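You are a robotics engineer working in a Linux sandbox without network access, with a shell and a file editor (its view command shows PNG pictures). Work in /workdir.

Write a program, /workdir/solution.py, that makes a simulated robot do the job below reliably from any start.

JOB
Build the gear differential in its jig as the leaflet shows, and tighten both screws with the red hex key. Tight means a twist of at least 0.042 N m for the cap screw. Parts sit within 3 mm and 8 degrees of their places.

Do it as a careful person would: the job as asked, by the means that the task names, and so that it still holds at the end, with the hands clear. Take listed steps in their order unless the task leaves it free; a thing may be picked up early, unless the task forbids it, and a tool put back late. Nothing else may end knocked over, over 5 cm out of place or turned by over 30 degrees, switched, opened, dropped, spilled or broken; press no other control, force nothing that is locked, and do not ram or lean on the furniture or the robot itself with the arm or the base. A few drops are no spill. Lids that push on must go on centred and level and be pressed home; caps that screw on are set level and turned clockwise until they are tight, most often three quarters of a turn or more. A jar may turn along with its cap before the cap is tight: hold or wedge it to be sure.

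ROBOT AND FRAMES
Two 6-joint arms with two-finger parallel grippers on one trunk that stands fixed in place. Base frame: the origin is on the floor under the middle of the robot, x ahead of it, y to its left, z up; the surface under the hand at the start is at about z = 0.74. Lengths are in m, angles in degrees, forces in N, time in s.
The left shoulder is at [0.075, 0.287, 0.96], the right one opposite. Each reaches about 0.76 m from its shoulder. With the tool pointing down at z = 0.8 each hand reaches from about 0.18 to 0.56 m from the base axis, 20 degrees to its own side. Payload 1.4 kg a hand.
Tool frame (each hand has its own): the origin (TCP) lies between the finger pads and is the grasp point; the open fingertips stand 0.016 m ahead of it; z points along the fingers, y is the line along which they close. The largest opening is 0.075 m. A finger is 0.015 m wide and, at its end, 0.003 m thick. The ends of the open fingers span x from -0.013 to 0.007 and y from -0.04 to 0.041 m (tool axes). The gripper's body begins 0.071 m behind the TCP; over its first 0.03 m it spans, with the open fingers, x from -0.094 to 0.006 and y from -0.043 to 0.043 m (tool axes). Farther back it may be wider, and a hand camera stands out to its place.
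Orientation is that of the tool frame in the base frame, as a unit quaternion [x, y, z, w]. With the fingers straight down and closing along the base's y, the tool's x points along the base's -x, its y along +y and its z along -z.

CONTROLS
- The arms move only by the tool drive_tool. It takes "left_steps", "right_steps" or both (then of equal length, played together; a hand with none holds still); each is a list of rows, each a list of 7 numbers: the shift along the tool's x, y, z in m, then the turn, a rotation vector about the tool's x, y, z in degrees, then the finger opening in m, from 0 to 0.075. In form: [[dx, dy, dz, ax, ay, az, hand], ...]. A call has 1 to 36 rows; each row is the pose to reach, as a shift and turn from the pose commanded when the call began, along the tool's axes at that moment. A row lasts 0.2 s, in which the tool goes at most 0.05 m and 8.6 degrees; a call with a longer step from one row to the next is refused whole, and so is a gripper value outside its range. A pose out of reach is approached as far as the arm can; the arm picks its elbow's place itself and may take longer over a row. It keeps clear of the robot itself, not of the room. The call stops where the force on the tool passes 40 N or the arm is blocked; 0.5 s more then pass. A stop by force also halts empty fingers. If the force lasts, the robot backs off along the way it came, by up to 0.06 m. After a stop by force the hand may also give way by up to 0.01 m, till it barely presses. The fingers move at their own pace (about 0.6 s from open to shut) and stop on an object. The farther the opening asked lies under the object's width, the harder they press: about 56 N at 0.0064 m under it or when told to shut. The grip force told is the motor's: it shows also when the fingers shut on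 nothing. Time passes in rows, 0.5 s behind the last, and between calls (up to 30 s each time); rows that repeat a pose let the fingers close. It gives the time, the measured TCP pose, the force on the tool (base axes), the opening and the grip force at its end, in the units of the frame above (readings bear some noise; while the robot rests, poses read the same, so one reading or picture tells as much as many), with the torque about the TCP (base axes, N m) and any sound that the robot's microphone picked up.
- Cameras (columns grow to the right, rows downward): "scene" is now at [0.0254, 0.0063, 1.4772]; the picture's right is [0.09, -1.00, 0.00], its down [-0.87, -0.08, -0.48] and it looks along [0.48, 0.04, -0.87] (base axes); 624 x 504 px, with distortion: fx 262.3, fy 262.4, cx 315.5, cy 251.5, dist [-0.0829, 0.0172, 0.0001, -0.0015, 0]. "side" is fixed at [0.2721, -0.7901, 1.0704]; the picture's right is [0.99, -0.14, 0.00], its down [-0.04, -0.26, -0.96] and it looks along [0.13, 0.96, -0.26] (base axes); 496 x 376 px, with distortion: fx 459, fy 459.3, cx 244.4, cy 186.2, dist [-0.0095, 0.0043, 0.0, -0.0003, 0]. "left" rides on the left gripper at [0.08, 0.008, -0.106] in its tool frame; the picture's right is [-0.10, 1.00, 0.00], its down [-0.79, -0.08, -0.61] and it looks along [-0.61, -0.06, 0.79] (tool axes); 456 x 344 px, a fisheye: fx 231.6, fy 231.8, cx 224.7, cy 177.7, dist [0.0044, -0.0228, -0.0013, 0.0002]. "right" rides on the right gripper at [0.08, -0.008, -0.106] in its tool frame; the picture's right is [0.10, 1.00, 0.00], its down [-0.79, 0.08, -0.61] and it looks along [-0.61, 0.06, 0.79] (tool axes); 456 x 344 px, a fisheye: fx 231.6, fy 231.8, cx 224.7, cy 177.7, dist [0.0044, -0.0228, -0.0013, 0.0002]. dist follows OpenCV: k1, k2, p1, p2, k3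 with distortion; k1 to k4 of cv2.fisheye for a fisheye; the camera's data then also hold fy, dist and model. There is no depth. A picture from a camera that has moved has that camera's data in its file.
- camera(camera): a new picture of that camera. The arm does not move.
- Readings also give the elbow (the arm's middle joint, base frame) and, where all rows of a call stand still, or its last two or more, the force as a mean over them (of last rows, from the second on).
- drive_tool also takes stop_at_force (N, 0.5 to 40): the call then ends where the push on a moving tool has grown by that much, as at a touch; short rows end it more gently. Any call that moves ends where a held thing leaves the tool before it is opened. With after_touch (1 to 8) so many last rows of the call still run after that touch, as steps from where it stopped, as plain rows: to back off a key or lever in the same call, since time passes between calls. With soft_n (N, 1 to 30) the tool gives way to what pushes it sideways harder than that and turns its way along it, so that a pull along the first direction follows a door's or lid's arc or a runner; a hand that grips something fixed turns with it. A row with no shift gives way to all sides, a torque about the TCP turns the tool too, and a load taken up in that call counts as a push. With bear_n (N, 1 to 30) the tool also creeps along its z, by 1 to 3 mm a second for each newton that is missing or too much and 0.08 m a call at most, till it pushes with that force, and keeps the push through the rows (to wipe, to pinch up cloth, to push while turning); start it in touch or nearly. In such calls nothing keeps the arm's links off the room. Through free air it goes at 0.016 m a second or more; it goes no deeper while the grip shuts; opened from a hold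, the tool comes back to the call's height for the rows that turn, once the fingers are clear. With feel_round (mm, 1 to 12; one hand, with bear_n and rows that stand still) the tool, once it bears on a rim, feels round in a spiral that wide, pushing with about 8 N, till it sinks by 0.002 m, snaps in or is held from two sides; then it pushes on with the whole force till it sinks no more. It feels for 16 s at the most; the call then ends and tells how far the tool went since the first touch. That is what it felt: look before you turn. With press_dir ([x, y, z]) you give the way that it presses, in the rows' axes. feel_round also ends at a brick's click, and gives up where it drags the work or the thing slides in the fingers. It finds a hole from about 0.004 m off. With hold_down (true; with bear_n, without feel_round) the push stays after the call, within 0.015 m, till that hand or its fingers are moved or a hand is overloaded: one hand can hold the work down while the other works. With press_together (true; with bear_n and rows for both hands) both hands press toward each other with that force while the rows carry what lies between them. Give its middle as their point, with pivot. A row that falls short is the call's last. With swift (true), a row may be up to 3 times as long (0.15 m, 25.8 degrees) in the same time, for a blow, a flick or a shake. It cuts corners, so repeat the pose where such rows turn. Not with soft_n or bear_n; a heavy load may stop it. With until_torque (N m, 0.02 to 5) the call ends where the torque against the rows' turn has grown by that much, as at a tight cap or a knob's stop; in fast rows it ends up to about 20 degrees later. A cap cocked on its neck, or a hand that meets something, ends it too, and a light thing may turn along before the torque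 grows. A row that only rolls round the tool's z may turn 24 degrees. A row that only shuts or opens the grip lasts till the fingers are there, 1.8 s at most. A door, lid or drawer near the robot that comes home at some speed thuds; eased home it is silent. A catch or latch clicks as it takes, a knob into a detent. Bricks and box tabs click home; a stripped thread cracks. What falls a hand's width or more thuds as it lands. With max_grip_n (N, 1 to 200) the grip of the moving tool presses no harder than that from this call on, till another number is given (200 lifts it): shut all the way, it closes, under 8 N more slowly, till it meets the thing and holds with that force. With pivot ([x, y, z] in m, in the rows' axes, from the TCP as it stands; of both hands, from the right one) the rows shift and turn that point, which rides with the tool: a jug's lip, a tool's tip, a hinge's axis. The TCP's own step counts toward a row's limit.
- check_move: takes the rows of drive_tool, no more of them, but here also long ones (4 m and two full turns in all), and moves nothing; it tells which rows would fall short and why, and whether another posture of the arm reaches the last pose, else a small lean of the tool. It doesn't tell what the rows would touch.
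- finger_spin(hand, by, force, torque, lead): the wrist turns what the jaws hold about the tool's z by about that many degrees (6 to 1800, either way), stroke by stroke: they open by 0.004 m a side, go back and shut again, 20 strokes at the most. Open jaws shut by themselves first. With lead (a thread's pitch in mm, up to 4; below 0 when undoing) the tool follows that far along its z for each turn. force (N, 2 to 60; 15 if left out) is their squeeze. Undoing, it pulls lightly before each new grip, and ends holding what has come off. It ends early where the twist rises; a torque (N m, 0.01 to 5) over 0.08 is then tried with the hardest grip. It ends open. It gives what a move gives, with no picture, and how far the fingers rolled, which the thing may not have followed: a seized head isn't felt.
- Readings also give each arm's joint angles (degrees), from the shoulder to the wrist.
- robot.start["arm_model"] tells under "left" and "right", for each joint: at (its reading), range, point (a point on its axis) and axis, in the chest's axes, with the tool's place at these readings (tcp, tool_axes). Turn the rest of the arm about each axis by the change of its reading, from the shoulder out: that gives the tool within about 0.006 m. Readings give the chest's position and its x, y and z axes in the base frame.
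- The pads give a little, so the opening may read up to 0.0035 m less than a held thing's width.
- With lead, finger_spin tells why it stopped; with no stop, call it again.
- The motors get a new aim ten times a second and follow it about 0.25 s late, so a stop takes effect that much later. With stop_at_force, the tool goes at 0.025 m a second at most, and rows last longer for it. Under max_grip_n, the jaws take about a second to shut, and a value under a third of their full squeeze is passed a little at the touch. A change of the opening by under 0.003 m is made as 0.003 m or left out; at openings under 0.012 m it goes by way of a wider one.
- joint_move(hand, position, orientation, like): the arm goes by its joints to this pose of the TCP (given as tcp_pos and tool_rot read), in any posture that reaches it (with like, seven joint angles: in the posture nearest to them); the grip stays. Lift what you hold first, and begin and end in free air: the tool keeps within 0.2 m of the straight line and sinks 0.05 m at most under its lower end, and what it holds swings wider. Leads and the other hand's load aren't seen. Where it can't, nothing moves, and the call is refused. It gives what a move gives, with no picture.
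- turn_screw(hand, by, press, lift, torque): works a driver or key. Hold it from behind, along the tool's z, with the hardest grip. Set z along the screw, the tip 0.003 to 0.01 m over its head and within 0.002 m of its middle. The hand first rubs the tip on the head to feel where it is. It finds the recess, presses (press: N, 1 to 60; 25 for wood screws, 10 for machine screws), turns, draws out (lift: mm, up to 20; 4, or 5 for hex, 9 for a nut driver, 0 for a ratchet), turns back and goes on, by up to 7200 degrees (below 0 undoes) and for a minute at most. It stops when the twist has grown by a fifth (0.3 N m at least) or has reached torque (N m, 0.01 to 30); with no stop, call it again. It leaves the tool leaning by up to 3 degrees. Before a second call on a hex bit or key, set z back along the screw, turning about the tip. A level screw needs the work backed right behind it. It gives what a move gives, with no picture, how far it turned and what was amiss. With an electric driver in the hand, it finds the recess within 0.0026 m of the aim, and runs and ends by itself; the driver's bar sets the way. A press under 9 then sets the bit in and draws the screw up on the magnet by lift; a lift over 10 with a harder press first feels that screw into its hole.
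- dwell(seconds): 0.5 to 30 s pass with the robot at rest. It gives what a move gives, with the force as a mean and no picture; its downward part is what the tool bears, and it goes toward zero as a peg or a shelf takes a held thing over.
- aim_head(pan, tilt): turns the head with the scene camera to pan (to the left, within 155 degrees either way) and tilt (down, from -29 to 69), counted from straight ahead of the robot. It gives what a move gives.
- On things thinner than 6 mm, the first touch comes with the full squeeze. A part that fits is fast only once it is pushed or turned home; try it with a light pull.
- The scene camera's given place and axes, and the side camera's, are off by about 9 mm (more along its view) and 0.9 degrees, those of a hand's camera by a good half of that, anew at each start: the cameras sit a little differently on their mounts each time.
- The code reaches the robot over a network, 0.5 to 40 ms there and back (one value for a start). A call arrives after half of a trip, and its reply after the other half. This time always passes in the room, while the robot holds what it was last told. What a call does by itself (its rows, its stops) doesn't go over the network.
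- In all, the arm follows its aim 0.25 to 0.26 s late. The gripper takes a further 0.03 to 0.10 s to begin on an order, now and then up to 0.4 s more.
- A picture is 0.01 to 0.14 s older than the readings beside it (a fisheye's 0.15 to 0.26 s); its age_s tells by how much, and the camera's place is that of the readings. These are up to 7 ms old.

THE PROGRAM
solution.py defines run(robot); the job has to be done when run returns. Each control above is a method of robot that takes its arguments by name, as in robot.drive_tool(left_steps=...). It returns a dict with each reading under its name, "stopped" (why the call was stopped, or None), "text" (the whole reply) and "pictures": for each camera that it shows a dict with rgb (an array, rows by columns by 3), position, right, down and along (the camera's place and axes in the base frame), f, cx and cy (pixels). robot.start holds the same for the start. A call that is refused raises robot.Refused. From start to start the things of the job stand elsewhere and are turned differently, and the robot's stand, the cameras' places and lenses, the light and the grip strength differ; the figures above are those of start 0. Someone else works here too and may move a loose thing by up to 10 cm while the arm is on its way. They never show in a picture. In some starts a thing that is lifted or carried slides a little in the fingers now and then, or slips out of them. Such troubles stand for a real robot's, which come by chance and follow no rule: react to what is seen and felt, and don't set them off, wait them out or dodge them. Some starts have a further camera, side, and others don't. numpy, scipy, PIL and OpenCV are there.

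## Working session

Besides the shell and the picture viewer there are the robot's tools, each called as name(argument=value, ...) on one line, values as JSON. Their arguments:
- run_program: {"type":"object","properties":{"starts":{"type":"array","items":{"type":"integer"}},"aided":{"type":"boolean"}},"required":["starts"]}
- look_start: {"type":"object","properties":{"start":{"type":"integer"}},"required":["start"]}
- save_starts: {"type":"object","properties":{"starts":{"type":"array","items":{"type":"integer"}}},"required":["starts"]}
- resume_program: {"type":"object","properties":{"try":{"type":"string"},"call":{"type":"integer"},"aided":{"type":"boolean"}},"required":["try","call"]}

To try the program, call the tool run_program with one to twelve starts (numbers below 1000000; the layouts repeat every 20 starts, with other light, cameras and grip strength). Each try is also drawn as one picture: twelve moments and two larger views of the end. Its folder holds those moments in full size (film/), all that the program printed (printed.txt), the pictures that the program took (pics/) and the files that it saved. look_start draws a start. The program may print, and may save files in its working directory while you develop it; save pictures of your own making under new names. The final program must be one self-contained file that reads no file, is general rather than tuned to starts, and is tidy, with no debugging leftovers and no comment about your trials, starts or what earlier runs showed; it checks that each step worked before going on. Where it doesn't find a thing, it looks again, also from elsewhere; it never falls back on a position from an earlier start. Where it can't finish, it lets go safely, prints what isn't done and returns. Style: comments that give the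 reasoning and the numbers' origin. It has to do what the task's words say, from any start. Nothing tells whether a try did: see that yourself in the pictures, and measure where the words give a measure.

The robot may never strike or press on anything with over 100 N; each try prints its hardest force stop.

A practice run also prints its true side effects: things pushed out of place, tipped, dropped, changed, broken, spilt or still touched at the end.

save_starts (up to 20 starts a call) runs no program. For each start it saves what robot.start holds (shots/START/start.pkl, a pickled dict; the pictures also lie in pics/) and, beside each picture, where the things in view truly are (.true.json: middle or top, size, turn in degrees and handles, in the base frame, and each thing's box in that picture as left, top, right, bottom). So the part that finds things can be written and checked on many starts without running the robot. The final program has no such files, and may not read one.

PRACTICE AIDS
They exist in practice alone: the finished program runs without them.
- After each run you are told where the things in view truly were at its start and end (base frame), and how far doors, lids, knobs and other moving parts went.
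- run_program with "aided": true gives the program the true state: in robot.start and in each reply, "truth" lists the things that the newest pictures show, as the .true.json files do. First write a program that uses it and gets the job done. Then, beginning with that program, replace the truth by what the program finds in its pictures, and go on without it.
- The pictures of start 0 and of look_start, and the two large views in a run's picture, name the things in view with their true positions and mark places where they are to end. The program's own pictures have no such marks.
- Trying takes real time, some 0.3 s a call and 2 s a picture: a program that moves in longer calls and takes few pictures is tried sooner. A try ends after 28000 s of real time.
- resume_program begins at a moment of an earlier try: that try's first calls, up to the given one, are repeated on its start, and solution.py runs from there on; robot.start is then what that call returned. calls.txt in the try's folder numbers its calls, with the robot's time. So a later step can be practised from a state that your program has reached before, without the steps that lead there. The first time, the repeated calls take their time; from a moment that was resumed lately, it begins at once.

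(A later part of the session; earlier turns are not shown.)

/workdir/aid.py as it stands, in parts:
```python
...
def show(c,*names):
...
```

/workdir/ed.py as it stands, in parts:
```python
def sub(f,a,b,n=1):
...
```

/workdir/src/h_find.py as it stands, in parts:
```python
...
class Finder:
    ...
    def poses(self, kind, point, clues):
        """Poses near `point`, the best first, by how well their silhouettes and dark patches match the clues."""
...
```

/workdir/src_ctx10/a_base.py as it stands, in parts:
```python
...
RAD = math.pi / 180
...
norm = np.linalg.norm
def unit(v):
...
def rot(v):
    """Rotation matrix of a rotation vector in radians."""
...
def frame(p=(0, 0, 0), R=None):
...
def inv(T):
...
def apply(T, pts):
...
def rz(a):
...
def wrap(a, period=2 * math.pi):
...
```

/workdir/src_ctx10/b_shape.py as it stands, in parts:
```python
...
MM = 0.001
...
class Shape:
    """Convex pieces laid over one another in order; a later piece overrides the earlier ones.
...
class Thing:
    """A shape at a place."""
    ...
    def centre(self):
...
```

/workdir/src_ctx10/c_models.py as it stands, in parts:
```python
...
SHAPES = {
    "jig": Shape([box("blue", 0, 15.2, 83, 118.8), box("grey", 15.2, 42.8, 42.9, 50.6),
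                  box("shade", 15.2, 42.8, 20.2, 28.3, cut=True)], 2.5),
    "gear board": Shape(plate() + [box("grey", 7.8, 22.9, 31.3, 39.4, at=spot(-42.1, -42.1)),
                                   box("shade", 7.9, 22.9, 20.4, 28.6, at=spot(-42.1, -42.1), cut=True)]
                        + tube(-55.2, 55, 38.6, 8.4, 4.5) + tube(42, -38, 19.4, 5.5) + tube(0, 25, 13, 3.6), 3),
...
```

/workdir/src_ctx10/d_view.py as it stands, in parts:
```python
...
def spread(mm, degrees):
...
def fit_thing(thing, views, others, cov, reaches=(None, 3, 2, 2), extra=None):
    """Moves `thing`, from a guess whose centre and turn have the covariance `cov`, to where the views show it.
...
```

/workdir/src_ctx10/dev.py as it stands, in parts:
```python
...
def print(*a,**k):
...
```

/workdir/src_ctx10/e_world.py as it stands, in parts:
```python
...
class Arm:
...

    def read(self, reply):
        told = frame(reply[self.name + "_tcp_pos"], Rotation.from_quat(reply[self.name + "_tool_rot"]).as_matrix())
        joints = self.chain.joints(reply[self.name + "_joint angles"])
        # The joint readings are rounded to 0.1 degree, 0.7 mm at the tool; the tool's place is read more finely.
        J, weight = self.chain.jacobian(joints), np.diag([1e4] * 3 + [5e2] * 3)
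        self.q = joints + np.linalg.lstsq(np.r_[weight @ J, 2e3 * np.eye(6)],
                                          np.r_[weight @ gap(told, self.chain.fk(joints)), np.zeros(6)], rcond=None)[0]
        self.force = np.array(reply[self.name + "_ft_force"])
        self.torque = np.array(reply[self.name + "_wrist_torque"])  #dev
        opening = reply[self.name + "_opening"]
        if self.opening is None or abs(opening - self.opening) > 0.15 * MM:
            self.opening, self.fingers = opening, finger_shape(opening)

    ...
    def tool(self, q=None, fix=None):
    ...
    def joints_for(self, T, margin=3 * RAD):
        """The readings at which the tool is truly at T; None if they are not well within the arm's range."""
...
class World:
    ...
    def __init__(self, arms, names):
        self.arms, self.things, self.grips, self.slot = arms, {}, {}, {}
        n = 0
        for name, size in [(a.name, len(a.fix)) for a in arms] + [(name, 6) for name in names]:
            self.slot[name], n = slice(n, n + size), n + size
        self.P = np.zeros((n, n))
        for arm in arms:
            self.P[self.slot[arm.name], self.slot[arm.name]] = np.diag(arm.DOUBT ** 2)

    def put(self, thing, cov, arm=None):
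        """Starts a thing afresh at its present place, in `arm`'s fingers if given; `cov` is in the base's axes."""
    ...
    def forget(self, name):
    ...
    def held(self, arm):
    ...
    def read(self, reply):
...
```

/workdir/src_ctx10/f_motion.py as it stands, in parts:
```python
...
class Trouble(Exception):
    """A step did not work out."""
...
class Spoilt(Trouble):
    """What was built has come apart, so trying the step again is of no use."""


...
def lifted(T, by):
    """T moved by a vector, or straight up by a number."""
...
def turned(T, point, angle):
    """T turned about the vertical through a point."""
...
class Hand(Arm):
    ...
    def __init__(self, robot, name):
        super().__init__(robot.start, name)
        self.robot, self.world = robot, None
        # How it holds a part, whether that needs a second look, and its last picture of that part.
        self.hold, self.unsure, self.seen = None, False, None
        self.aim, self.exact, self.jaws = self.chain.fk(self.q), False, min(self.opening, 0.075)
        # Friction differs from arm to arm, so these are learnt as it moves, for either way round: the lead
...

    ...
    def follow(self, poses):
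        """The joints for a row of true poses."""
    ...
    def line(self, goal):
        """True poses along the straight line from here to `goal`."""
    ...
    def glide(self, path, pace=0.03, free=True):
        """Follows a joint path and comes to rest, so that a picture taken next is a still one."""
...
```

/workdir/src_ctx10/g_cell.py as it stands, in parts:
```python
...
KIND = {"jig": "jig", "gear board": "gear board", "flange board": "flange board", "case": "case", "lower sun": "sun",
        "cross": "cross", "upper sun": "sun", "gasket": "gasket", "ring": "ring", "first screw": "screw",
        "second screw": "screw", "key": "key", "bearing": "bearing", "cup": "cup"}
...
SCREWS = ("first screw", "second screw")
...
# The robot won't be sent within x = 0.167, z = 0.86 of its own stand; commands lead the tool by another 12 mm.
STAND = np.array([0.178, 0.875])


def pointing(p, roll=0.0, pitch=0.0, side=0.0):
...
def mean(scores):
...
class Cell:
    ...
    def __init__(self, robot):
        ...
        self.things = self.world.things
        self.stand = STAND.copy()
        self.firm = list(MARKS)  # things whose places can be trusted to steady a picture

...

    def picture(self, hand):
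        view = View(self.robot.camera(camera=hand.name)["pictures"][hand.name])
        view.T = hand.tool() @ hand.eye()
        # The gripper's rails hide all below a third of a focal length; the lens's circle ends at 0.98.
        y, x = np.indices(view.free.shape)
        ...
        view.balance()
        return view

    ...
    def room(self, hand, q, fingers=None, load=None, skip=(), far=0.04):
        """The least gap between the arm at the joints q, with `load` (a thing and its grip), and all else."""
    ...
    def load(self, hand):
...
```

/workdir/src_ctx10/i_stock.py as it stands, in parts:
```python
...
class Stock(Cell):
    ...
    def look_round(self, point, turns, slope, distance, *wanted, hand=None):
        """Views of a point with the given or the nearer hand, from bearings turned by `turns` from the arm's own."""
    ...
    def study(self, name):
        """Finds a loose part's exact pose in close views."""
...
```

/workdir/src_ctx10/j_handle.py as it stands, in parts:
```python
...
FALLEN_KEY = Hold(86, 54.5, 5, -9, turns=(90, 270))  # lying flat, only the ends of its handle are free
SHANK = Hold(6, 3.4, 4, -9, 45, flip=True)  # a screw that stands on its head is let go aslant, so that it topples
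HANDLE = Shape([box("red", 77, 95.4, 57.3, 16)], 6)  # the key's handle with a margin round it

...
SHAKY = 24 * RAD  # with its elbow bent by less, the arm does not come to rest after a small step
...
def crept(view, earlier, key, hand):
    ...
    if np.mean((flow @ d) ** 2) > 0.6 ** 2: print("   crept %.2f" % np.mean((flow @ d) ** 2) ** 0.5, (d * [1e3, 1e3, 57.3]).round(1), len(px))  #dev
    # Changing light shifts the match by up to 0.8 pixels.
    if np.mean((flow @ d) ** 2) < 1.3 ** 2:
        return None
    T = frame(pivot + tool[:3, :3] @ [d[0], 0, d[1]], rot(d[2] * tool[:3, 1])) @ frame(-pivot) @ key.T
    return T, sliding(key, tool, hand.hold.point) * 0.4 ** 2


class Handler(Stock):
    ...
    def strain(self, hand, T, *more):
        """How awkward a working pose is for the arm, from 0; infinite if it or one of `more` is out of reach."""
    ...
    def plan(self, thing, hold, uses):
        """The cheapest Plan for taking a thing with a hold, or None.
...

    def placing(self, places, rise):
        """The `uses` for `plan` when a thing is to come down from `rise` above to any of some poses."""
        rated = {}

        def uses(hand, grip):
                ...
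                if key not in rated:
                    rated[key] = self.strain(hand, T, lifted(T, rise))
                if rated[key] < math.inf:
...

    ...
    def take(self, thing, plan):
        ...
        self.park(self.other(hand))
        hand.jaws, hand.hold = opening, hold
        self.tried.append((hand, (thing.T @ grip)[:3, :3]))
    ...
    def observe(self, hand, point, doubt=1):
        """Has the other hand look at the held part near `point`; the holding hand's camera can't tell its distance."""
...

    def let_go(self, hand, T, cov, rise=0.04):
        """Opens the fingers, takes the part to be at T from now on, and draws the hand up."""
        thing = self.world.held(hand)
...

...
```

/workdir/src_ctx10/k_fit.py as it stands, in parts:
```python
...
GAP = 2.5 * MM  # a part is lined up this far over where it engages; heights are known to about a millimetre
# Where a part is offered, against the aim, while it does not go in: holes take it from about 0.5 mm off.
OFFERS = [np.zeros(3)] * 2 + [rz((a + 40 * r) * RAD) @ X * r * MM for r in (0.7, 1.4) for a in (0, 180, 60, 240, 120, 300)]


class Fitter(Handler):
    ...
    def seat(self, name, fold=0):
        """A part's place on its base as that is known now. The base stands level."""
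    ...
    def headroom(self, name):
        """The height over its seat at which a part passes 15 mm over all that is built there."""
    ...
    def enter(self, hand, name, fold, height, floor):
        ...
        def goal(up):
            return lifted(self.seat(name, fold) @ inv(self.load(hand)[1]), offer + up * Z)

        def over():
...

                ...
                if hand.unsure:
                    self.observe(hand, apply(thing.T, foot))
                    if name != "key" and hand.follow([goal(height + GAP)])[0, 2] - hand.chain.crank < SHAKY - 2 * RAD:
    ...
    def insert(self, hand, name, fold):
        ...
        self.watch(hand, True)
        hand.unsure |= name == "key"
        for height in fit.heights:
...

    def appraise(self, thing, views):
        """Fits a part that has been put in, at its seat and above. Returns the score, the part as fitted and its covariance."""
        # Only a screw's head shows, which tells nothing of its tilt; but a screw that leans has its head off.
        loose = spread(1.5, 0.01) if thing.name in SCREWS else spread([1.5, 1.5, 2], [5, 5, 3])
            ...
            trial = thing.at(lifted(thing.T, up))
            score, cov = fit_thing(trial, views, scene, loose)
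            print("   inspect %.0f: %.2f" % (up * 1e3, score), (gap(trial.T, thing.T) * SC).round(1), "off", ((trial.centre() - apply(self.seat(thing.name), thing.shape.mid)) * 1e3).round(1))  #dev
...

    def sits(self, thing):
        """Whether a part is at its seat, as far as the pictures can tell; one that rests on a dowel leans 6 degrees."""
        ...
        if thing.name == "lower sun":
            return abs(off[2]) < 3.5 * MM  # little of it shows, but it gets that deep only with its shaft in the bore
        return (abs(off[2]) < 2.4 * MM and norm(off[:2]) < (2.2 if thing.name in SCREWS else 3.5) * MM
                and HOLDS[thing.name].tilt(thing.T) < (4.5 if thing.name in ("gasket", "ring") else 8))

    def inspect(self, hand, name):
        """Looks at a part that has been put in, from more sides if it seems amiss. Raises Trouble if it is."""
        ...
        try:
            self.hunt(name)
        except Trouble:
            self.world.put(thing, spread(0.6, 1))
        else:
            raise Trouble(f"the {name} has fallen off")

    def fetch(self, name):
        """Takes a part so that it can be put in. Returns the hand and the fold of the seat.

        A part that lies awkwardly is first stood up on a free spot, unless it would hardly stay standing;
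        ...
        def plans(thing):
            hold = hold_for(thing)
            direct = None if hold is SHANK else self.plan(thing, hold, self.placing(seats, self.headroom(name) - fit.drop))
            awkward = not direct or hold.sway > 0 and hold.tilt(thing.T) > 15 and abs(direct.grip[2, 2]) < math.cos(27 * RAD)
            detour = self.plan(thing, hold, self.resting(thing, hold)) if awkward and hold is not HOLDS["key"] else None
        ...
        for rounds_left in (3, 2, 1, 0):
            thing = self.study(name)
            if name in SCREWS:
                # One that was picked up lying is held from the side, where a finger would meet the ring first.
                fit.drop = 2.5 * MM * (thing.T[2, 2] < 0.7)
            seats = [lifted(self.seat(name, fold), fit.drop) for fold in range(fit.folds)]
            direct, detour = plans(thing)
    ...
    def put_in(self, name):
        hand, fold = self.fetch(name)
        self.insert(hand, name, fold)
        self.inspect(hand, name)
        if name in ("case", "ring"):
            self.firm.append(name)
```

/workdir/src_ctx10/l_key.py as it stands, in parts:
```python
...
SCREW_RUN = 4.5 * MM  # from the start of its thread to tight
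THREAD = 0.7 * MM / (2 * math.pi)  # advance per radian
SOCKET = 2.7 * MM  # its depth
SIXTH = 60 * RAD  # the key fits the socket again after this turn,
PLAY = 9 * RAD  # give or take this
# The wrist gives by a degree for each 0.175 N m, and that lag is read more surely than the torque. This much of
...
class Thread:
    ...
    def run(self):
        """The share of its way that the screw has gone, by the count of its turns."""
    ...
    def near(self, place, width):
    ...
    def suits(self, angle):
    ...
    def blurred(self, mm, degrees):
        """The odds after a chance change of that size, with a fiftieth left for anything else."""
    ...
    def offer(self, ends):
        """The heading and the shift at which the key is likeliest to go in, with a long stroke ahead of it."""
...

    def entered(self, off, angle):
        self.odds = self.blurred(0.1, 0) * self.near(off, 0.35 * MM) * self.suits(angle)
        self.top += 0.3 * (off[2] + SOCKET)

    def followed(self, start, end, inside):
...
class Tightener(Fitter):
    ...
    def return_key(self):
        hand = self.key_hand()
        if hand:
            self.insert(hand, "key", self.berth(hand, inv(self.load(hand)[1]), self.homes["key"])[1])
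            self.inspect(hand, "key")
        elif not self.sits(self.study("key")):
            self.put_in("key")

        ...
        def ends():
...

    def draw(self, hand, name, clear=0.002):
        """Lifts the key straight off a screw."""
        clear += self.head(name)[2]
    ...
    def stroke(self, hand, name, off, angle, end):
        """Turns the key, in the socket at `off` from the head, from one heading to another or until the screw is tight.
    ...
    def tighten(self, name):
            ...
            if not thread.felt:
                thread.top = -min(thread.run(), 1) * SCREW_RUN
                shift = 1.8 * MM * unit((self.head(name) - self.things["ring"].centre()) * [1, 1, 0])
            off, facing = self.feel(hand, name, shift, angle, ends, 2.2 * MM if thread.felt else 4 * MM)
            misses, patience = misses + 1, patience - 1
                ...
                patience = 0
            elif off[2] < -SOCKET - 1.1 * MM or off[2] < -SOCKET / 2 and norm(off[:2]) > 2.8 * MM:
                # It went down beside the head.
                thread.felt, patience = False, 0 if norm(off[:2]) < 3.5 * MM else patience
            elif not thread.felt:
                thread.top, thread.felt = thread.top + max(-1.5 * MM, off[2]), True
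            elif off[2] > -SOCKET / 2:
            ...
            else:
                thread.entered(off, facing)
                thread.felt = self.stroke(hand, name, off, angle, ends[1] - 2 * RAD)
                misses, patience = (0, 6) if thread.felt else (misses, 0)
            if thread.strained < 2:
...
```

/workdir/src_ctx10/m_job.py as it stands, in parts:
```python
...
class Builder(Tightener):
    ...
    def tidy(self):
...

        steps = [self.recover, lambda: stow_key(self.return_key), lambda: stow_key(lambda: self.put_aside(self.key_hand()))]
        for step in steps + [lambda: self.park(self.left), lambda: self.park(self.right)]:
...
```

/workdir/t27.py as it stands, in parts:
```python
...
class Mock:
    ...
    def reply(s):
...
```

```bash
cd /workdir; for r in 038_start124 038_start126 037_start119 036_start81 038_start138 038_start125; do echo "== $r"; grep "THING gasket\|THING case\|plan gasket" runs/$r/out.txt | cut -c1-200; done; python3 show.py 038_start124 123 126 140 148 -t gasket -r 45 -s 360 -c 4 -b
```

```text
== 038_start124
  THING case found 0.97 [435.1  43.9 766.2] tilt 87 yaw 13 | truth [-0.1  0.1 -0.2] tilt 87 yaw 11
  THING gasket found 1.12 [ 444.4 -199.8  757.3] tilt 0 yaw 0 | truth [-0.4 -0.2  0.7] tilt 0 yaw -89
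  THING case found 0.82 [435.6  43.5 765.8] tilt 87 yaw 14 | truth [-0.6  0.5  0.2] tilt 87 yaw 11
  THING case found 1.00 [331.  -26.8 761.2] tilt 0 yaw 124 | truth [ 0.  -0.2  0.8] tilt 0 yaw -56
  THING case placed [504.9 -30.4 790.3] tilt 0 yaw 90 | truth [0.1 0.4 0.7] tilt 0 yaw -90
  THING gasket found 1.10 [ 444.5 -199.9  757.3] tilt 0 yaw 1 | truth [-0.5 -0.1  0.7] tilt 0 yaw -89
plan gasket right 3.63 [ 12.  38. 104.  26. -13. -34.] [ 29.  59.  52.  54.  -7. -17.] 0.07 bend 90 39 lean 20 [ 3.   0.  14.5] to [503. -25. 810.] tilt 0
== 038_start126
  THING case found 0.91 [421.6 206.8 765.9] tilt 86 yaw 3 | truth [-0.6  0.2  0.1] tilt 87 yaw -177
  THING gasket found 1.05 [415.6 -51.9 756.6] tilt 0 yaw -3 | truth [ 0.4 -1.1  1.4] tilt 0 yaw -93
  THING case found 0.68 [422.2 206.3 765.6] tilt 86 yaw -178 | truth [-1.2  0.7  0.4] tilt 87 yaw -177
  THING case found 0.94 [277.1  94.  761.7] tilt 0 yaw 34 | truth [-1.1 -0.   0.3] tilt 0 yaw 35
  THING case placed [454.8 120.2 790.5] tilt 0 yaw 90 | truth [ 0.2 -0.2  0.5] tilt 0 yaw 90
  THING gasket found 0.99 [415.8 -52.  756.9] tilt 0 yaw -3 | truth [ 0.2 -1.   1.1] tilt 0 yaw -93
plan gasket left 1.64 [-40.  63.  56.  62.  -1. -95.] [-26.  55.  61.  66.  -1.   7.] 0.07 bend 42 47 lean 0 [ 0.  -0.  13.5] to [450. 122. 810.] tilt 0
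  THING gasket placed [454.9 120.  807.5] tilt 0 yaw 90 | truth [ 0.1 -0.   0.5] tilt 0 yaw -180
== 037_start119
  THING case found 0.82 [258.5 269.7 770.3] tilt 0 yaw 149 | truth [ 0.5  0.3 -0.3] tilt 2 yaw -31
  THING gasket found 1.06 [281.  -81.9 756.9] tilt 0 yaw -1 | truth [-0.  -0.1  1.1] tilt 0 yaw -91
  THING case found 0.96 [258.6 269.5 769.9] tilt 1 yaw 149 | truth [0.4 0.5 0.1] tilt 2 yaw -31
  THING case placed [354.9  69.7 790.3] tilt 0 yaw 90 | truth [0.1 0.3 0.7] tilt 0 yaw -90
  THING gasket found 1.00 [281.2 -82.  757. ] tilt 0 yaw -0 | truth [-0.2  0.   1. ] tilt 0 yaw -91
plan gasket left 1.43 [-60.  61.  60.  60.  -5. -15.] [-40.  40.  86.  55.  -5.   5.] 0.07 lean 0 [ 0.   0.  13.5] to [345.  87. 810.] tilt 0
  THING gasket placed [355.1  70.4 807.4] tilt 0 yaw 90 | truth [-0.1  0.6  0.6] tilt 0 yaw -90
== 036_start81
  THING case found 0.81 [245.4 127.5 761.9] tilt 0 yaw 81 | truth [-0.4  0.5  0.1] tilt 0 yaw 81
  THING gasket found 1.05 [ 290.5 -143.7  756.9] tilt 0 yaw 5 | truth [-0.5 -0.3  1.1] tilt 0 yaw -85
  THING case found 0.91 [245.4 127.7 761.9] tilt 0 yaw 81 | truth [-0.4  0.3  0.1] tilt 0 yaw 81
  THING case placed [354.8  19.8 790.3] tilt 0 yaw 90 | truth [0.2 0.2 0.7] tilt 0 yaw 90
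  THING gasket found 0.95 [ 290.3 -143.7  756.7] tilt 0 yaw 5 | truth [-0.3 -0.3  1.3] tilt 0 yaw -85
plan gasket right 1.47 [ 33.  29. 121.  30.  -3.  -1.] [45. 52. 65. 63. -3. 17.] 0.07 lean 0 [ 0.  -0.  13.5] to [336.  21. 810.] tilt 0
  THING gasket placed [355.1  20.1 807.3] tilt 0 yaw 88 | truth [-0.1 -0.1  0.7] tilt 0 yaw -92
== 038_start138
  THING case found 0.88 [455.8  50.8 766.3] tilt 88 yaw 4 | truth [-0.8  0.2  0.7] tilt 90 yaw -175
  THING gasket found 1.02 [ 409.7 -180.9  756.8] tilt 0 yaw 2 | truth [ 0.3 -1.1  1.2] tilt 0 yaw -89
  THING case found 0.80 [456.   50.6 766. ] tilt 89 yaw 5 | truth [-1.   0.4  1. ] tilt 90 yaw -175
  THING case found 0.63 [472.2  56.3 765.5] tilt 86 yaw 66 | truth [-1.2 -0.3  1.5] tilt 90 yaw -100
  THING case found 0.71 [472.4  56.2 766.1] tilt 86 yaw 62 | truth [-1.4 -0.2  0.9] tilt 90 yaw -100
  THING case found 0.75 [347.1  -0.4 765.3] tilt 88 yaw 126 | truth [-2.1 -0.6  0.7] tilt 87 yaw 120
  THING case found 0.98 [342.   -3.5 761.1] tilt 0 yaw 134 | truth [-1.  -0.5  0.9] tilt 0 yaw 135
  THING case placed [505.2 -30.3 790.4] tilt 0 yaw 90 | truth [-0.2  0.3  0.6] tilt 0 yaw -90
  THING gasket found 0.99 [ 410.1 -181.2  757. ] tilt 0 yaw 1 | truth [-0.1 -0.8  1. ] tilt 0 yaw -89
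plan gasket right 1.86 [18. 42. 97. 38. -1.  3.] [ 27.  59.  51.  66.  -1. 102.] 0.07 bend 83 37 lean 0 [ 0.   0.  13.5] to [511. -24. 810.] tilt 0
  THING gasket placed [505.6 -29.7 808.1] tilt 0 yaw 90 | truth [-0.6 -0.3  2.9] tilt 7 yaw -177 BAD
  THING gasket placed [505.5 -29.7 808.4] tilt 0 yaw 90 | truth [-0.5 -0.3  2.6] tilt 7 yaw -177 BAD
plan gasket right 4.08 [ 38.  56.  59.  59.   4. -99.] [ 36.  61.  47.  68.  -1. -98.] 0.07 bend 45 33 lean 0 [-0.  -0.  14.5] to [511. -24. 810.] tilt 0
  THING gasket placed [505.4 -30.2 807.4] tilt 0 yaw 90 | truth [-0.4  0.2  0.6] tilt 0 yaw -180
== 038_start125
  THING case found 0.95 [346.5  63.7 761.6] tilt 0 yaw 9 | truth [-0.5  0.3  0.4] tilt 0 yaw -171
  THING gasket found 1.04 [ 374.4 -244.7  756.9] tilt 0 yaw 7 | truth [ 0.6 -0.3  1.1] tilt 0 yaw -84
  THING case found 0.91 [346.6  63.8 761.4] tilt 0 yaw 9 | truth [-0.6  0.2  0.6] tilt 0 yaw -171
  THING case placed [455.4 -80.  790.4] tilt 0 yaw 90 | truth [-0.4 -0.   0.6] tilt 0 yaw 90
  THING gasket found 1.05 [ 374.5 -244.9  757. ] tilt 0 yaw 6 | truth [ 0.5 -0.1  1. ] tilt 0 yaw -84
plan gasket right 1.38 [ 11.  34. 112.  32.  -1. -10.] [28. 55. 59. 63. -1. 14.] 0.07 bend 98 45 lean 0 [ 0.   0.  13.5] to [450. -70. 810.] tilt 0
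  THING gasket placed [455.1 -79.3 807.3] tilt 0 yaw 90 | truth [-0.1  0.3  0.7] tilt 0 yaw -90
[123, 126, 140, 148]
```

View /workdir/view/a.png

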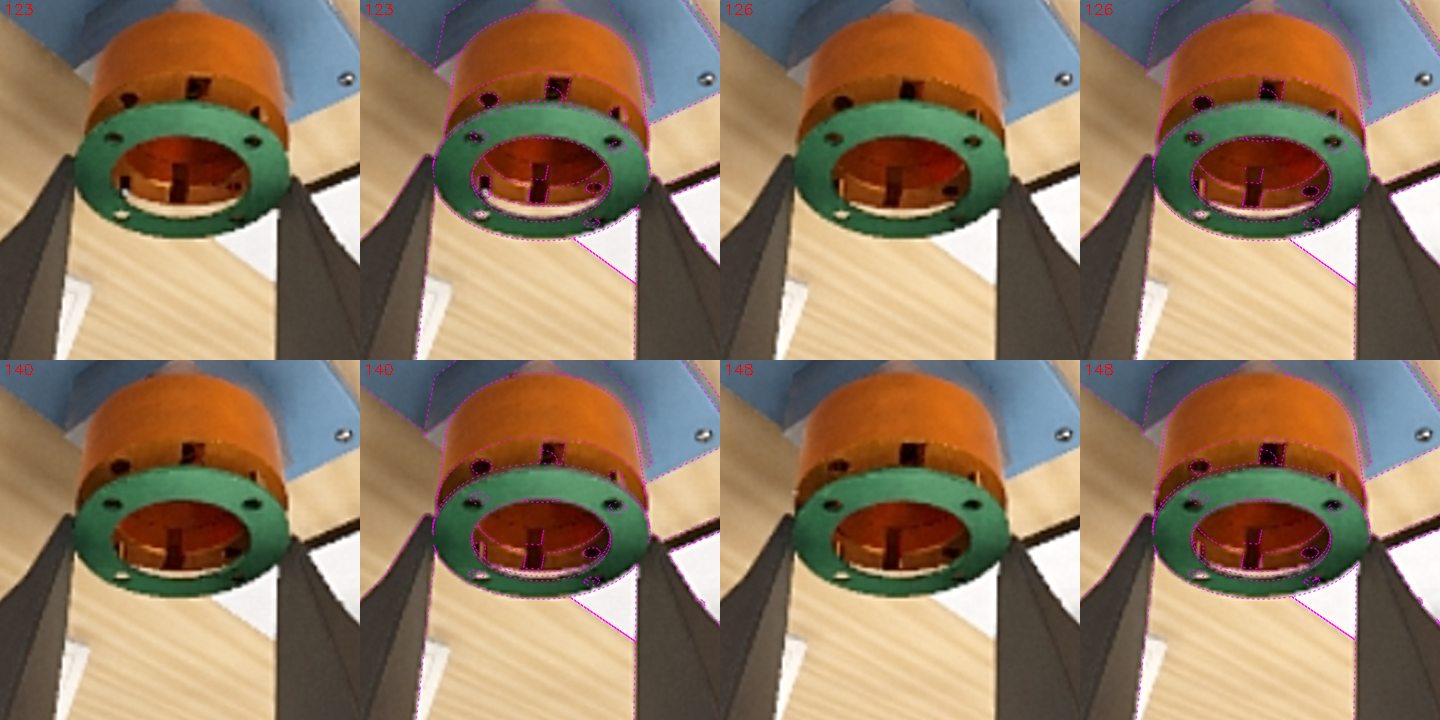

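```bash
cd /workdir; cat > /tmp/e2.py <<'EOF'
from ed import sub
K='src/l_key.py';J='src/j_handle.py';F='src/k_fit.py';M='src/m_job.py'
# ---- creep
sub(K,'''    def entered(self, off, angle):
        self.odds = self.blurred(0.1, 0) * self.near(off, 0.35 * MM) * self.suits(angle)
        self.top += 0.3 * (off[2] + SOCKET)
''','''    def entered(self, off, angle, creep):
        """Takes in that the key went in, and that its tip is from now on thought to be farther by `creep`."""
        odds = self.blurred(0.1, 0) * self.near(off, 0.35 * MM) * self.suits(angle)
        self.odds = np.roll(odds, np.rint(creep[:2] / (0.25 * MM)).astype(int), (0, 1))
        self.top += 0.3 * (off[2] + SOCKET)
''')
sub(K,'''    def draw(self, hand, name, clear=0.002):
''','''    def creep(self, hand, off):
        """Takes half of how far the key in a socket seems off the screw, along its handle, for a turn between the pads.

        Each stroke turns it there by 0.1 to 0.3 mm at the tip, too little to show on the handle. Returns the tip's way.
        """
        key, axis = self.things["key"], hand.tool()[:3, 1]
        pivot = apply(key.T, hand.hold.point)
        way = np.cross(axis, key.T[:3, 3] - pivot)
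        angle = -0.5 * (off[:2] @ way[:2]) / (way @ way)
        key.T = frame(pivot, rot(angle * axis)) @ frame(-pivot) @ key.T
        self.world.grips["key"] = hand, inv(hand.tool()) @ key.T
        print("   creep", (angle * way * 1e3).round(2))  #dev
        return angle * way

    def draw(self, hand, name, clear=0.002):
''')
sub(K,'''                thread.entered(off, facing)
                thread.felt = self.stroke(hand, name, off, angle, ends[1] - 2 * RAD)
''','''                creep = self.creep(hand, off)
                thread.entered(off, facing, creep)
                thread.felt = self.stroke(hand, name, off + creep, angle, ends[1] - 2 * RAD)
''')
sub(K,'''                thread.top = -min(thread.run(), 1) * SCREW_RUN
''','''                thread.top = -GIVE - min(thread.run(), 1) * SCREW_RUN
''')
sub(K,'2.2 * MM if thread.felt else 4 * MM','2.2 * MM if thread.felt else 5 * MM')
sub(K,'''            elif off[2] < -SOCKET - 1.1 * MM or off[2] < -SOCKET / 2 and norm(off[:2]) > 2.8 * MM:
''','''            elif off[2] < (-2.2 * MM if not thread.felt else -SOCKET / 2 if norm(off[:2]) > 2.8 * MM else -SOCKET - 1.1 * MM):
''')
sub(K,'thread.top + max(-1.5 * MM, off[2]), True','thread.top + off[2], True')
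sub(K,'''SOCKET = 2.7 * MM  # its depth
''','''SOCKET = 2.7 * MM  # its depth
GIVE = 1.2 * MM  # a tip that bears on a head seems to be this much below it
''')
sub(K,'''        if hand:
            self.insert(hand, "key",''','''        if hand:
            hand.alarm = CREPT
            self.insert(hand, "key",''')
# ---- crept
sub(J,'''    # Changing light shifts the match by up to 0.8 pixels.
    if np.mean((flow @ d) ** 2) < 1.3 ** 2:
        return None
''','''    pixels = math.sqrt(np.mean((flow @ d) ** 2))
    if pixels < hand.alarm:
        return None
    # Before a reddish background the match is off by up to 4 pixels: a smaller shift only calls for a second
    # look, and each call makes the next one harder.
    d, hand.alarm = d * (pixels > 4.5), min(1.35 * hand.alarm, 4.5)
''')
sub(J,'''HANDLE = Shape(''','''CREPT = 1.3  # pixels by which the key's handle has to shift in a picture; changing light shifts it by up to 0.8
HANDLE = Shape(''')
sub(J,'hand.jaws, hand.hold = opening, hold','hand.jaws, hand.hold, hand.alarm = opening, hold, CREPT')
sub('src/f_motion.py','''        # How it holds a part, whether that needs a second look, and its last picture of that part.
        self.hold, self.unsure, self.seen = None, False, None
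''','''        # How it holds a part, whether that needs a second look, its last picture of that part, and by how many
        # pixels the next one may differ from that.
        self.hold, self.unsure, self.seen, self.alarm = None, False, None, 0
''')
# ---- broadside
sub(J,'''    def let_go(self, hand, T, cov, rise=0.04):
''','''    def show(self, hand, point):
        """Like `observe`, but first turns a slender part about `point` so that it is seen along the closing line.

        Both its sliding and the holding camera's blind direction lie square to that line.
        """
        if self.world.held(hand).name not in SCREWS + ("key",):
            return self.observe(hand, point)
        start, best = lifted(hand.tool(), 0.012), math.copysign(20 * RAD, -hand.chain.base[1])

        def free(T):
            q = hand.joints_for(T, 4 * RAD)
            return q is not None and q[2] - hand.chain.crank > SHAKY and self.room(hand, q, None, self.load(hand), far=0.005) > 0.003

        turn = wrap(best - math.atan2(-start[0, 1], start[1, 1]), math.pi)
        ways = [[hand.tool(), *itertools.takewhile(free, (turned(start, point, angle * f) for f in np.linspace(0, 1, 19)))]
                for angle in (turn, turn - math.copysign(math.pi, turn))]
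        way = max(ways, key=lambda way: round(abs(way[-1][:3, 1] @ rz(best) @ Y), 1))
        print("   show", round(turn / RAD), [len(w) for w in ways], len(way))  #dev
        hand.glide(hand.follow(way))
        self.observe(hand, point + 0.012 * Z + 0.03 * Z * (self.world.held(hand).name == "key"))
        hand.glide(hand.follow(way[::-1]))

    def let_go(self, hand, T, cov, rise=0.04):
''')
sub(F,'self.observe(hand, apply(thing.T, foot))','self.show(hand, apply(thing.T, foot))')
sub(F,'hand.unsure |= name == "key"','hand.unsure |= hand.hold is FALLEN_KEY')
sub(F,'''# Where a part is offered, against the aim, while it does not go in: holes take it from about 0.5 mm off.
OFFERS = [np.zeros(3)] * 2 + [rz((a + 40 * r) * RAD) @ X * r * MM for r in (0.7, 1.4) for a in (0, 180, 60, 240, 120, 300)]
''','''# Where a part is offered while it does not go in, against the aim: across the closing line, where its place in the
# fingers is least sure, and along it. Holes take it from about 0.5 mm off.
OFFERS = MM * np.array([(0, 0), (0, 0), (-0.8, 0), (0.8, 0), (0, 0.7), (0, -0.7), (-1.6, 0), (1.6, 0), (0, 0),
                        (-0.9, 0.9), (0.9, -0.9), (-0.9, -0.9), (0.9, 0.9), (0, 1.5), (0, -1.5)])
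''')
sub(F,'''            return lifted(self.seat(name, fold) @ inv(self.load(hand)[1]), offer + up * Z)
''','''            T = self.seat(name, fold) @ inv(self.load(hand)[1])
            along = unit(T[:3, 1] * [1, 1, 0])
            return lifted(T, offer[0] * np.cross(Z, along) + offer[1] * along + up * Z)
''')
# ---- gasket: dowels on the closing line
sub(J,'''    def placing(self, places, rise):
        """The `uses` for `plan` when a thing is to come down from `rise` above to any of some poses."""
''','''    def placing(self, places, rise, shunned):
        """The `uses` for `plan` when a thing is to come down from `rise` above to any of some poses.

        Fingers that close along the vector `shunned` add its length to the cost.
        """
''')
sub(J,'rated[key] = self.strain(hand, T, lifted(T, rise))','rated[key] = self.strain(hand, T, lifted(T, rise)) + abs(T[:3, 1] @ shunned)')
sub(F,'''            direct = None if hold is SHANK else self.plan(thing, hold, self.placing(seats, self.headroom(name) - fit.drop))
''','''            # A dowel that catches the lightly held gasket tips it, unless it lies on the closing line.
            uses = self.placing(seats, self.headroom(name) - fit.drop, 0.6 * (name == "gasket") * self.seat(name)[:3, 0])
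            direct = None if hold is SHANK else self.plan(thing, hold, uses)
''')
# ---- parts lost over their seat
sub(F,'''    def appraise(self, thing, views):
        """Fits a part that has been put in, at its seat and above. Returns the score, the part as fitted and its covariance."""
''','''    def appraise(self, thing, views, doubt=1):
        """Fits a part that has been put in, at its seat and above. Returns the score, the part as fitted and its covariance."""
''')
sub(F,'score, cov = fit_thing(trial, views, scene, loose)','score, cov = fit_thing(trial, views, scene, loose * doubt ** 2)')
sub(F,'''            return abs(off[2]) < 3.5 * MM  # little of it shows, but it gets that deep only with its shaft in the bore
''','''            # Little of it shows, but it gets that deep only with its shaft in the bore.
            return abs(off[2]) < 3.5 * MM and norm(off[:2]) < 8 * MM
''')
sub(F,'''        try:
            self.hunt(name)
        except Trouble:
            self.world.put(thing, spread(0.6, 1))
        else:
            raise Trouble(f"the {name} has fallen off")
''','''        try:
            super().hunt(name)
        except Trouble:
            self.world.put(thing, spread(0.6, 1))
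        else:
            raise Trouble(f"the {name} has fallen off")

    def hunt(self, name):
        """A part that was lost over its seat is looked for there too, where the search of the table doesn't reach."""
        self.world.forget(name)
        score, fit = 0, self.fits.get(name)
        if fit and name in self.last_seen and norm((self.last_seen[name] - self.seat(name)[:3, 3])[:2]) < 0.025:
            thing = Thing(name, SHAPES[KIND[name]], self.seat(name))
            self.world.put(thing, spread(3, 6))
            views = self.look_round(thing.centre(), (-60, 0, 60), 20 if name == "lower sun" else 40, 0.18)
            score, thing, cov = self.appraise(thing, views, 2)
        if score < 0.55:
            try:
                return super().hunt(name)
            except Trouble:
                if score < 0.33:
                    raise
        self.world.put(thing, cov + spread(0.5, 1))
''')
sub(F,'''        """Takes a part so that it can be put in. Returns the hand and the fold of the seat.
''','''        """Takes a part so that it can be put in. Returns the hand and the fold of the seat, or None if it is in already.
''')
sub(F,'''            thing = self.study(name)
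            if name in SCREWS:
''','''            thing = self.study(name)
            if self.sits(thing):
                return None
            if name in SCREWS:
''')
sub(F,'''        hand, fold = self.fetch(name)
        self.insert(hand, name, fold)
        self.inspect(hand, name)
''','''        taken = self.fetch(name)
        if taken:
            self.insert(taken[0], name, taken[1])
            self.inspect(taken[0], name)
''')
sub(K,'''        elif not self.sits(self.study("key")):
''','''        else:
''')
# ---- time
sub('src/e_world.py','''        self.arms, self.things, self.grips, self.slot = arms, {}, {}, {}
''','''        self.arms, self.things, self.grips, self.slot, self.time = arms, {}, {}, {}, 0
''')
sub('src/e_world.py','''    def read(self, reply):
        for arm in self.arms:
''','''    def read(self, reply):
        self.time = reply["t"]
        for arm in self.arms:
''')
sub('src/g_cell.py','''        self.stand = STAND.copy()
''','''        self.stand, self.deadline = STAND.copy(), PATIENCE
''')
sub('src/g_cell.py','''STAND = np.array([0.178, 0.875])
''','''STAND = np.array([0.178, 0.875])
PATIENCE = 3000  # seconds after which the job is given up; without mishaps it takes about 2200
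''')
sub('src/g_cell.py','''    def picture(self, hand):
''','''    def picture(self, hand):
        if self.world.time > self.deadline:
            raise Spoilt("it takes too long")
''')
sub('src/f_motion.py','"""What was built has come apart, so trying the step again is of no use."""','"""Trying the step again is of no use."""')
sub(M,'''        steps = [self.recover, lambda''','''        self.deadline = self.world.time + 200
        steps = [self.recover, lambda''')
EOF
python3 /tmp/e2.py && grep -n "except Trouble" src/*.py; cat t27.py | head -80
```

```text
src/f_motion.py:75:            except Trouble:
src/i_stock.py:32:            except Trouble as trouble:
src/k_fit.py:179:        except Trouble:
src/k_fit.py:196:            except Trouble:
src/m_job.py:40:            except Trouble as trouble:
src/m_job.py:68:            except Trouble as trouble:
src/m_job.py:76:    except Trouble as trouble:
# kinematic mock with rendered hand pictures: python3 t27.py LAYOUT [event:name ...]  events: slide drop move
import lib
from t23 import *
import builtins,traceback,time as _tm
G=lib.__dict__
class Mock:
    class Refused(Exception): pass
    def __init__(s,n,events):
        s.w=w=cell(n);s.start=w.robot.start;s.ev=events;s.rng=np.random.default_rng(n);s.H={h.name:h for h in w.hands}
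        for h in w.hands: h.fix[:6]=s.rng.normal(0,.02,6);h.read(s.start)
        s.cmd={h.name:h.chain.fk(h.q) for h in w.hands};s.n=s.t=s.pics=0;s.truth={};s.held={};s.rays={};s.turn=0
    def reply(s):
        r={'stopped':None,'text':''};s.n+=1
        for n,h in s.H.items():
            T=h.chain.fk(h.q)
            r.update({n+'_tcp_pos':T[:3,3],n+'_tool_rot':Rotation.from_matrix(T[:3,:3]).as_quat(),n+'_joint angles':h.chain.reading(h.q),n+'_ft_force':[0,0,0],n+'_wrist_torque':[0,0,0],n+'_opening':h.opening})
        return r
    def aim_head(s,**k): return s.reply()
    dwell=aim_head
    def camera(s,camera):
        p=dict(s.start['pictures'][camera]);s.pics+=1
        if camera!='scene':
            h=s.H[camera];v=View(p);v.T=np.eye(4)
            if camera not in s.rays: s.rays[camera]=v.rays(np.stack(np.meshgrid(np.arange(456),np.arange(260)),-1).reshape(-1,2))
            T=h.tool()@h.eye();im=np.zeros((344,456,3),np.float32)
            im[:260]=trace(s.w.world.scene(h)+s.w.walls,T[:3,3],s.rays[camera]@T[:3,:3].T)[1].reshape(260,456,3)
            p['rgb']=(cv2.GaussianBlur(im,(0,0),.9)+s.rng.normal(0,1.5,im.shape)).clip(0,255).astype(np.uint8)
        return {'pictures':{camera:p}}
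    def joint_move(s,hand,position,like,orientation):
        s.cmd[hand]=frame(position,Rotation.from_quat(orientation).as_matrix());s.t+=1;return s.reply()
    def land(s,t,xy=None):
        if xy is not None: t.T=lifted(t.T,np.r_[xy-t.centre()[:2],0])
        z=TABLE+.0078*any(s.w.things[m].distance(np.r_[t.centre()[:2],TABLE+.004])<0 for m in MARKS[1:]);t.T=lifted(t.T,z-lowest(t))
    def jaws(s,h,o):
        n=h.name;W=s.w
        if o==0 and n not in s.held:
            p=apply(h.tool(),[0,0,.008]);t=min((t for t in W.things.values() if t.name in HOLDS),key=lambda t:norm(apply(t.T,HOLDS[t.name].point)-p))
            if norm(apply(t.T,HOLDS[t.name].point)-p)<.016: s.held[n]=[t,inv(h.tool())@t.T,0];o=HOLDS[t.name].width-.001
        elif o==0: return
        elif n in s.held:
            t=s.held.pop(n)[0];hold=HOLDS[t.name]
            for nm in FITS:
                S=W.seat(nm)
                if KIND[nm]==KIND[t.name] and norm(S[:2,3]-t.T[:2,3])<.003 and S[2,2]*t.T[2,2]>.9:
                    builtins.print('MOCK seated',t.name,'as',nm,(gap(t.T,S)*SC).round(1));t.T=S if nm in('ring','case') else turned(S,S[:3,3],heading(t.T)-heading(S));break
            else:
                if t.name=='key': t.T=lifted(t.T,-.01)
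                else:
                    if hold.tilt(t.T)<hold.sway+4: t.T=frame(t.T[:3,3],rz(heading(t.T))@hold.upright)
                    s.land(t)
        if abs(o-h.opening)>1e-5: h.opening,h.fingers=o,finger_shape(o)
    def drive_tool(s,**k):
        ok=True
        for n,h in s.H.items():
            rows=k.get(n+'_steps')
            if not rows: continue
            assert len(rows)<=36
            for r in rows:
                T=s.cmd[n]@frame(r[:3],rot(np.array(r[3:6])*RAD));q=h.chain.ik(T)
                if q is None or (q<h.chain.lo-1e-3).any() or (q>h.chain.hi+1e-3).any(): ok=False;continue
                h.q=np.clip(h.q,q-h.BAND*.85,q+h.BAND*.85)
            s.cmd[n]=T;s.t+=.2*len(rows)+.5
            if n in s.held:
                e=s.held[n];t=e[0];e[2]+=1
                if e[2]==2 and 'slide:'+t.name in s.ev:
                    s.ev.remove('slide:'+t.name);e[1]=frame([.0015,0,.002],ry(6*RAD))@e[1];builtins.print('MOCK slide',t.name)
                t.T=h.tool()@e[1]
                if e[2]==2 and 'drop:'+t.name in s.ev:
                    s.ev.remove('drop:'+t.name);del s.held[n];h.opening=0.;h.fingers=finger_shape(0);builtins.print('MOCK drop',t.name)
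                    t.T=frame(t.T[:3,3],rz(s.rng.uniform(0,6))@rx({'sun':72,'screw':84,'cup':90,'case':88,'key':90}.get(KIND[t.name],0)*RAD)@rz(0 if t.name!='key' else 0));s.land(t,s.w.free_spots(t.name)[0][:2])
            elif rows[-1][6]<.075:
                for e in [e for e in s.ev if e.startswith('move:')]:
                    t=s.w.things[e[5:]]
                    if norm(t.centre()-h.tool()[:3,3])<.07 and s.w.done_==e[5:]:
                        s.ev.remove(e);s.land(t,s.w.free_spots(t.name)[0][:2]);builtins.print('MOCK move',t.name,t.centre())
            if 'max_grip_n' in k or rows[-1][6]>0: s.jaws(h,rows[-1][6])
        r=s.reply()
        if not ok: r['text']='out of reach'
        return r
m=Mock(int(sys.argv[1]),[e.replace('_',' ') for e in sys.argv[2:]]);W=m.w;W.table=np.array([[.12,-.65],[.85,-.65],[.85,.65],[.12,.65]])
```

```bash
cd /workdir; sed -i "s/r={'stopped':None,'text':''};s.n+=1/r={'stopped':None,'text':'','t':s.t};s.n+=1/" t27.py; sed -n 80,120p t27.py; cat t26.py | head -70; cat mks.py
```

```text
m=Mock(int(sys.argv[1]),[e.replace('_',' ') for e in sys.argv[2:]]);W=m.w;W.table=np.array([[.12,-.65],[.85,-.65],[.85,.65],[.12,.65]])
G['level']=lambda *a:None;G['furniture']=lambda v:(W.table,[W.things[n].at(W.things[n].T.copy()) for n in MARKS],W.walls)
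G['Hand'].STIFFNESS=1e9;G['SCREW_RUN']=.0012
def pr(*a,**k):
    t=' '.join(map(str,a));builtins.print(t[:200],flush=True)
    if t.startswith('   misses'): G['TIGHT']=-9 if float(t.split()[-1])>.7 and G['TIGHT']>0 else 1.1*RAD
G['print']=pr;G['dev_look']=G['dev_screw']=lambda *a:None
def thing(c,n,tag): builtins.print('THING',n,tag,min(((gap(c.things[n].T@frame(t.shape.mid),t.T@frame(t.shape.mid))*SC).round(1) for t in W.things.values() if KIND[t.name]==KIND[n]),key=lambda g:norm(g[:3])))
G['dev_thing']=thing
def mark(c,n):
    L=['stock']+list(FITS)+[0];W.done_=L[L.index(n)+1] if n in L else 'bearing' if n=='key back' else 0
    builtins.print('== %s calls %d pics %d t %.0f cpu %.0f'%(n,m.n,m.pics,m.t,_tm.process_time()),flush=True)
G['dev_mark']=mark;W.done_=0
if 'short' in m.ev:
    G['Builder'].steps=lambda s:[(n,s.put_in,n) for n in ['case','gasket','ring','first screw']]+[('first screw tight',s.tighten,'first screw'),('key back',s.return_key)]
G['run'](m)
# kinematic mock of the whole job, vision stubbed
import lib
from t23 import *
import types,builtins,traceback,time as _tm
G=lib.__dict__
class Mock:
    class Refused(Exception): pass
    def __init__(s,c):
        s.c=c;s.q={h.name:h.q.copy() for h in c.hands};s.cmd={h.name:h.chain.fk(h.q) for h in c.hands};s.op={h.name:.075 for h in c.hands};s.n=0;s.t=0;s.pics=0;s.truth={}
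    def reply(s):
        r={'stopped':None,'text':''};s.n+=1
        for h in s.c.hands:
            T=h.chain.fk(s.q[h.name]);n=h.name
            r.update({n+'_tcp_pos':T[:3,3],n+'_tool_rot':Rotation.from_matrix(T[:3,:3]).as_quat(),n+'_joint angles':h.chain.reading(s.q[n]),n+'_ft_force':[0,0,0],n+'_wrist_torque':[0,0,0],n+'_opening':s.op[n]})
        return r
    def go(s,h,T):
        q=h.chain.ik(T)
        if q is None: return False
        ok=(q>=h.chain.lo-1e-3).all() and (q<=h.chain.hi+1e-3).all()
        b=h.BAND*.85;s.q[h.name]=np.clip(s.q[h.name],q-b,q+b);return ok
    def joint_move(s,hand,position,like,orientation):
        s.cmd[hand]=frame(position,Rotation.from_quat(orientation).as_matrix());s.t+=1;return s.reply()
    def drive_tool(s,**k):
        ok=True
        for h in s.c.hands:
            rows=k.get(h.name+'_steps')
            if rows:
                assert len(rows)<=36
                for r in rows:
                    T=s.cmd[h.name]@frame(r[:3],rot(np.array(r[3:6])*RAD));ok&=s.go(h,T)
                s.cmd[h.name]=T;s.op[h.name]=rows[-1][6] or h.hold.width-.001;s.t+=.2*len(rows)+.5
        r=s.reply()
        if not ok: r['text']='out of reach'
        return r
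class V:
    steady=True;cache={}
    def __init__(s,c): s.scores={n:.6 for n in c.things}
def run1(s,verbose):
    c=cell(s)
    if len(c.things)<14: return builtins.print('incomplete',len(c.things))
    m=c.robot=c.left.robot=c.right.robot=Mock(c);c.table=np.array([[.1,-.6],[.8,-.6],[.8,.6],[.1,.6]])
    G['Hand'].STIFFNESS=1e9
    G['SCREW_RUN']=.0012;G['crept']=lambda *a:None;G['Tightener'].release=lambda s,h,n:s.draw(h,n,.004);V.T=None
    def look(hand,*w): m.pics+=1;return V(c)
    c.look=look;c.seek=lambda names,*a:{n:1 for n in names}
    c.world.measure=lambda *a:.6;G['slid']=lambda *a:None;G['fit_thing']=lambda t,v,sc,cov,*a:(.6,cov)
    V.usable=lambda *a:False;V.project=lambda *a:0
    def pr(*a,**k):
        t=' '.join(map(str,a))
        if verbose or t.startswith(('strokes','plan','   rest','sweep','route','glide')) or 'trying' in t or 'hover 1' in t: builtins.print(t[:200],flush=True)
        if t.startswith('sweep') and verbose: builtins.print((c.right.band/RAD).round(2),(c.right.q/RAD).round())
        if t.startswith('     ') and verbose: builtins.print((c.right.q/RAD).round(2))
        if t.startswith('   misses'): G['TIGHT']=-9 if float(t.split()[-1])>.7 and G['TIGHT']>0 else 1.1*RAD
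    G['print']=pr;G['dev_thing']=G['dev_screw']=lambda *a:None
    G['dev_mark']=lambda c,n:builtins.print('== %s calls %d pics %d t %.0f cpu %.0f'%(n,m.n,m.pics,m.t,_tm.process_time()),flush=True)
    _b=c.behold
    def behold(hand,point,course,slope,d,*w,**k):
        try: return _b(hand,point,course,slope,d,*w,**k)
        finally:
            if k: builtins.print('behold',hand.name,round(course),(hand.q/RAD).round(),(c.other(hand).q/RAD).round(),getattr(c,'dbg',0))
    c.behold=behold
    try: c.build();c.tidy()
    except Exception: traceback.print_exc()
for s in sys.argv[1:]:
    builtins.print('#### layout',s);run1(int(s.rstrip('v')),s.endswith('v'))
import re
for l in open('/tmp/m1.txt').readlines()+open('/tmp/m2.txt').readlines():
    l=l.strip()
    if l.startswith('####'): print('\n'+l[12:],end=': ')
    m=re.search(r'plan (.*?) (left|right).*bend (\d+) (\d+)',l)
    if m and min(int(m[3]),int(m[4]))<32: print('BEND',m[1],m[3],m[4],end='; ')
    if l.startswith('strokes'): print(re.sub(r'np.float64|\.(?=[ \]])','',l[8:]),end='; ')
    if re.search(r'trying|Error|Trouble:|== cup|incomplete|route.* -\d\d\.',l): print(l[:90],end='; ')
```

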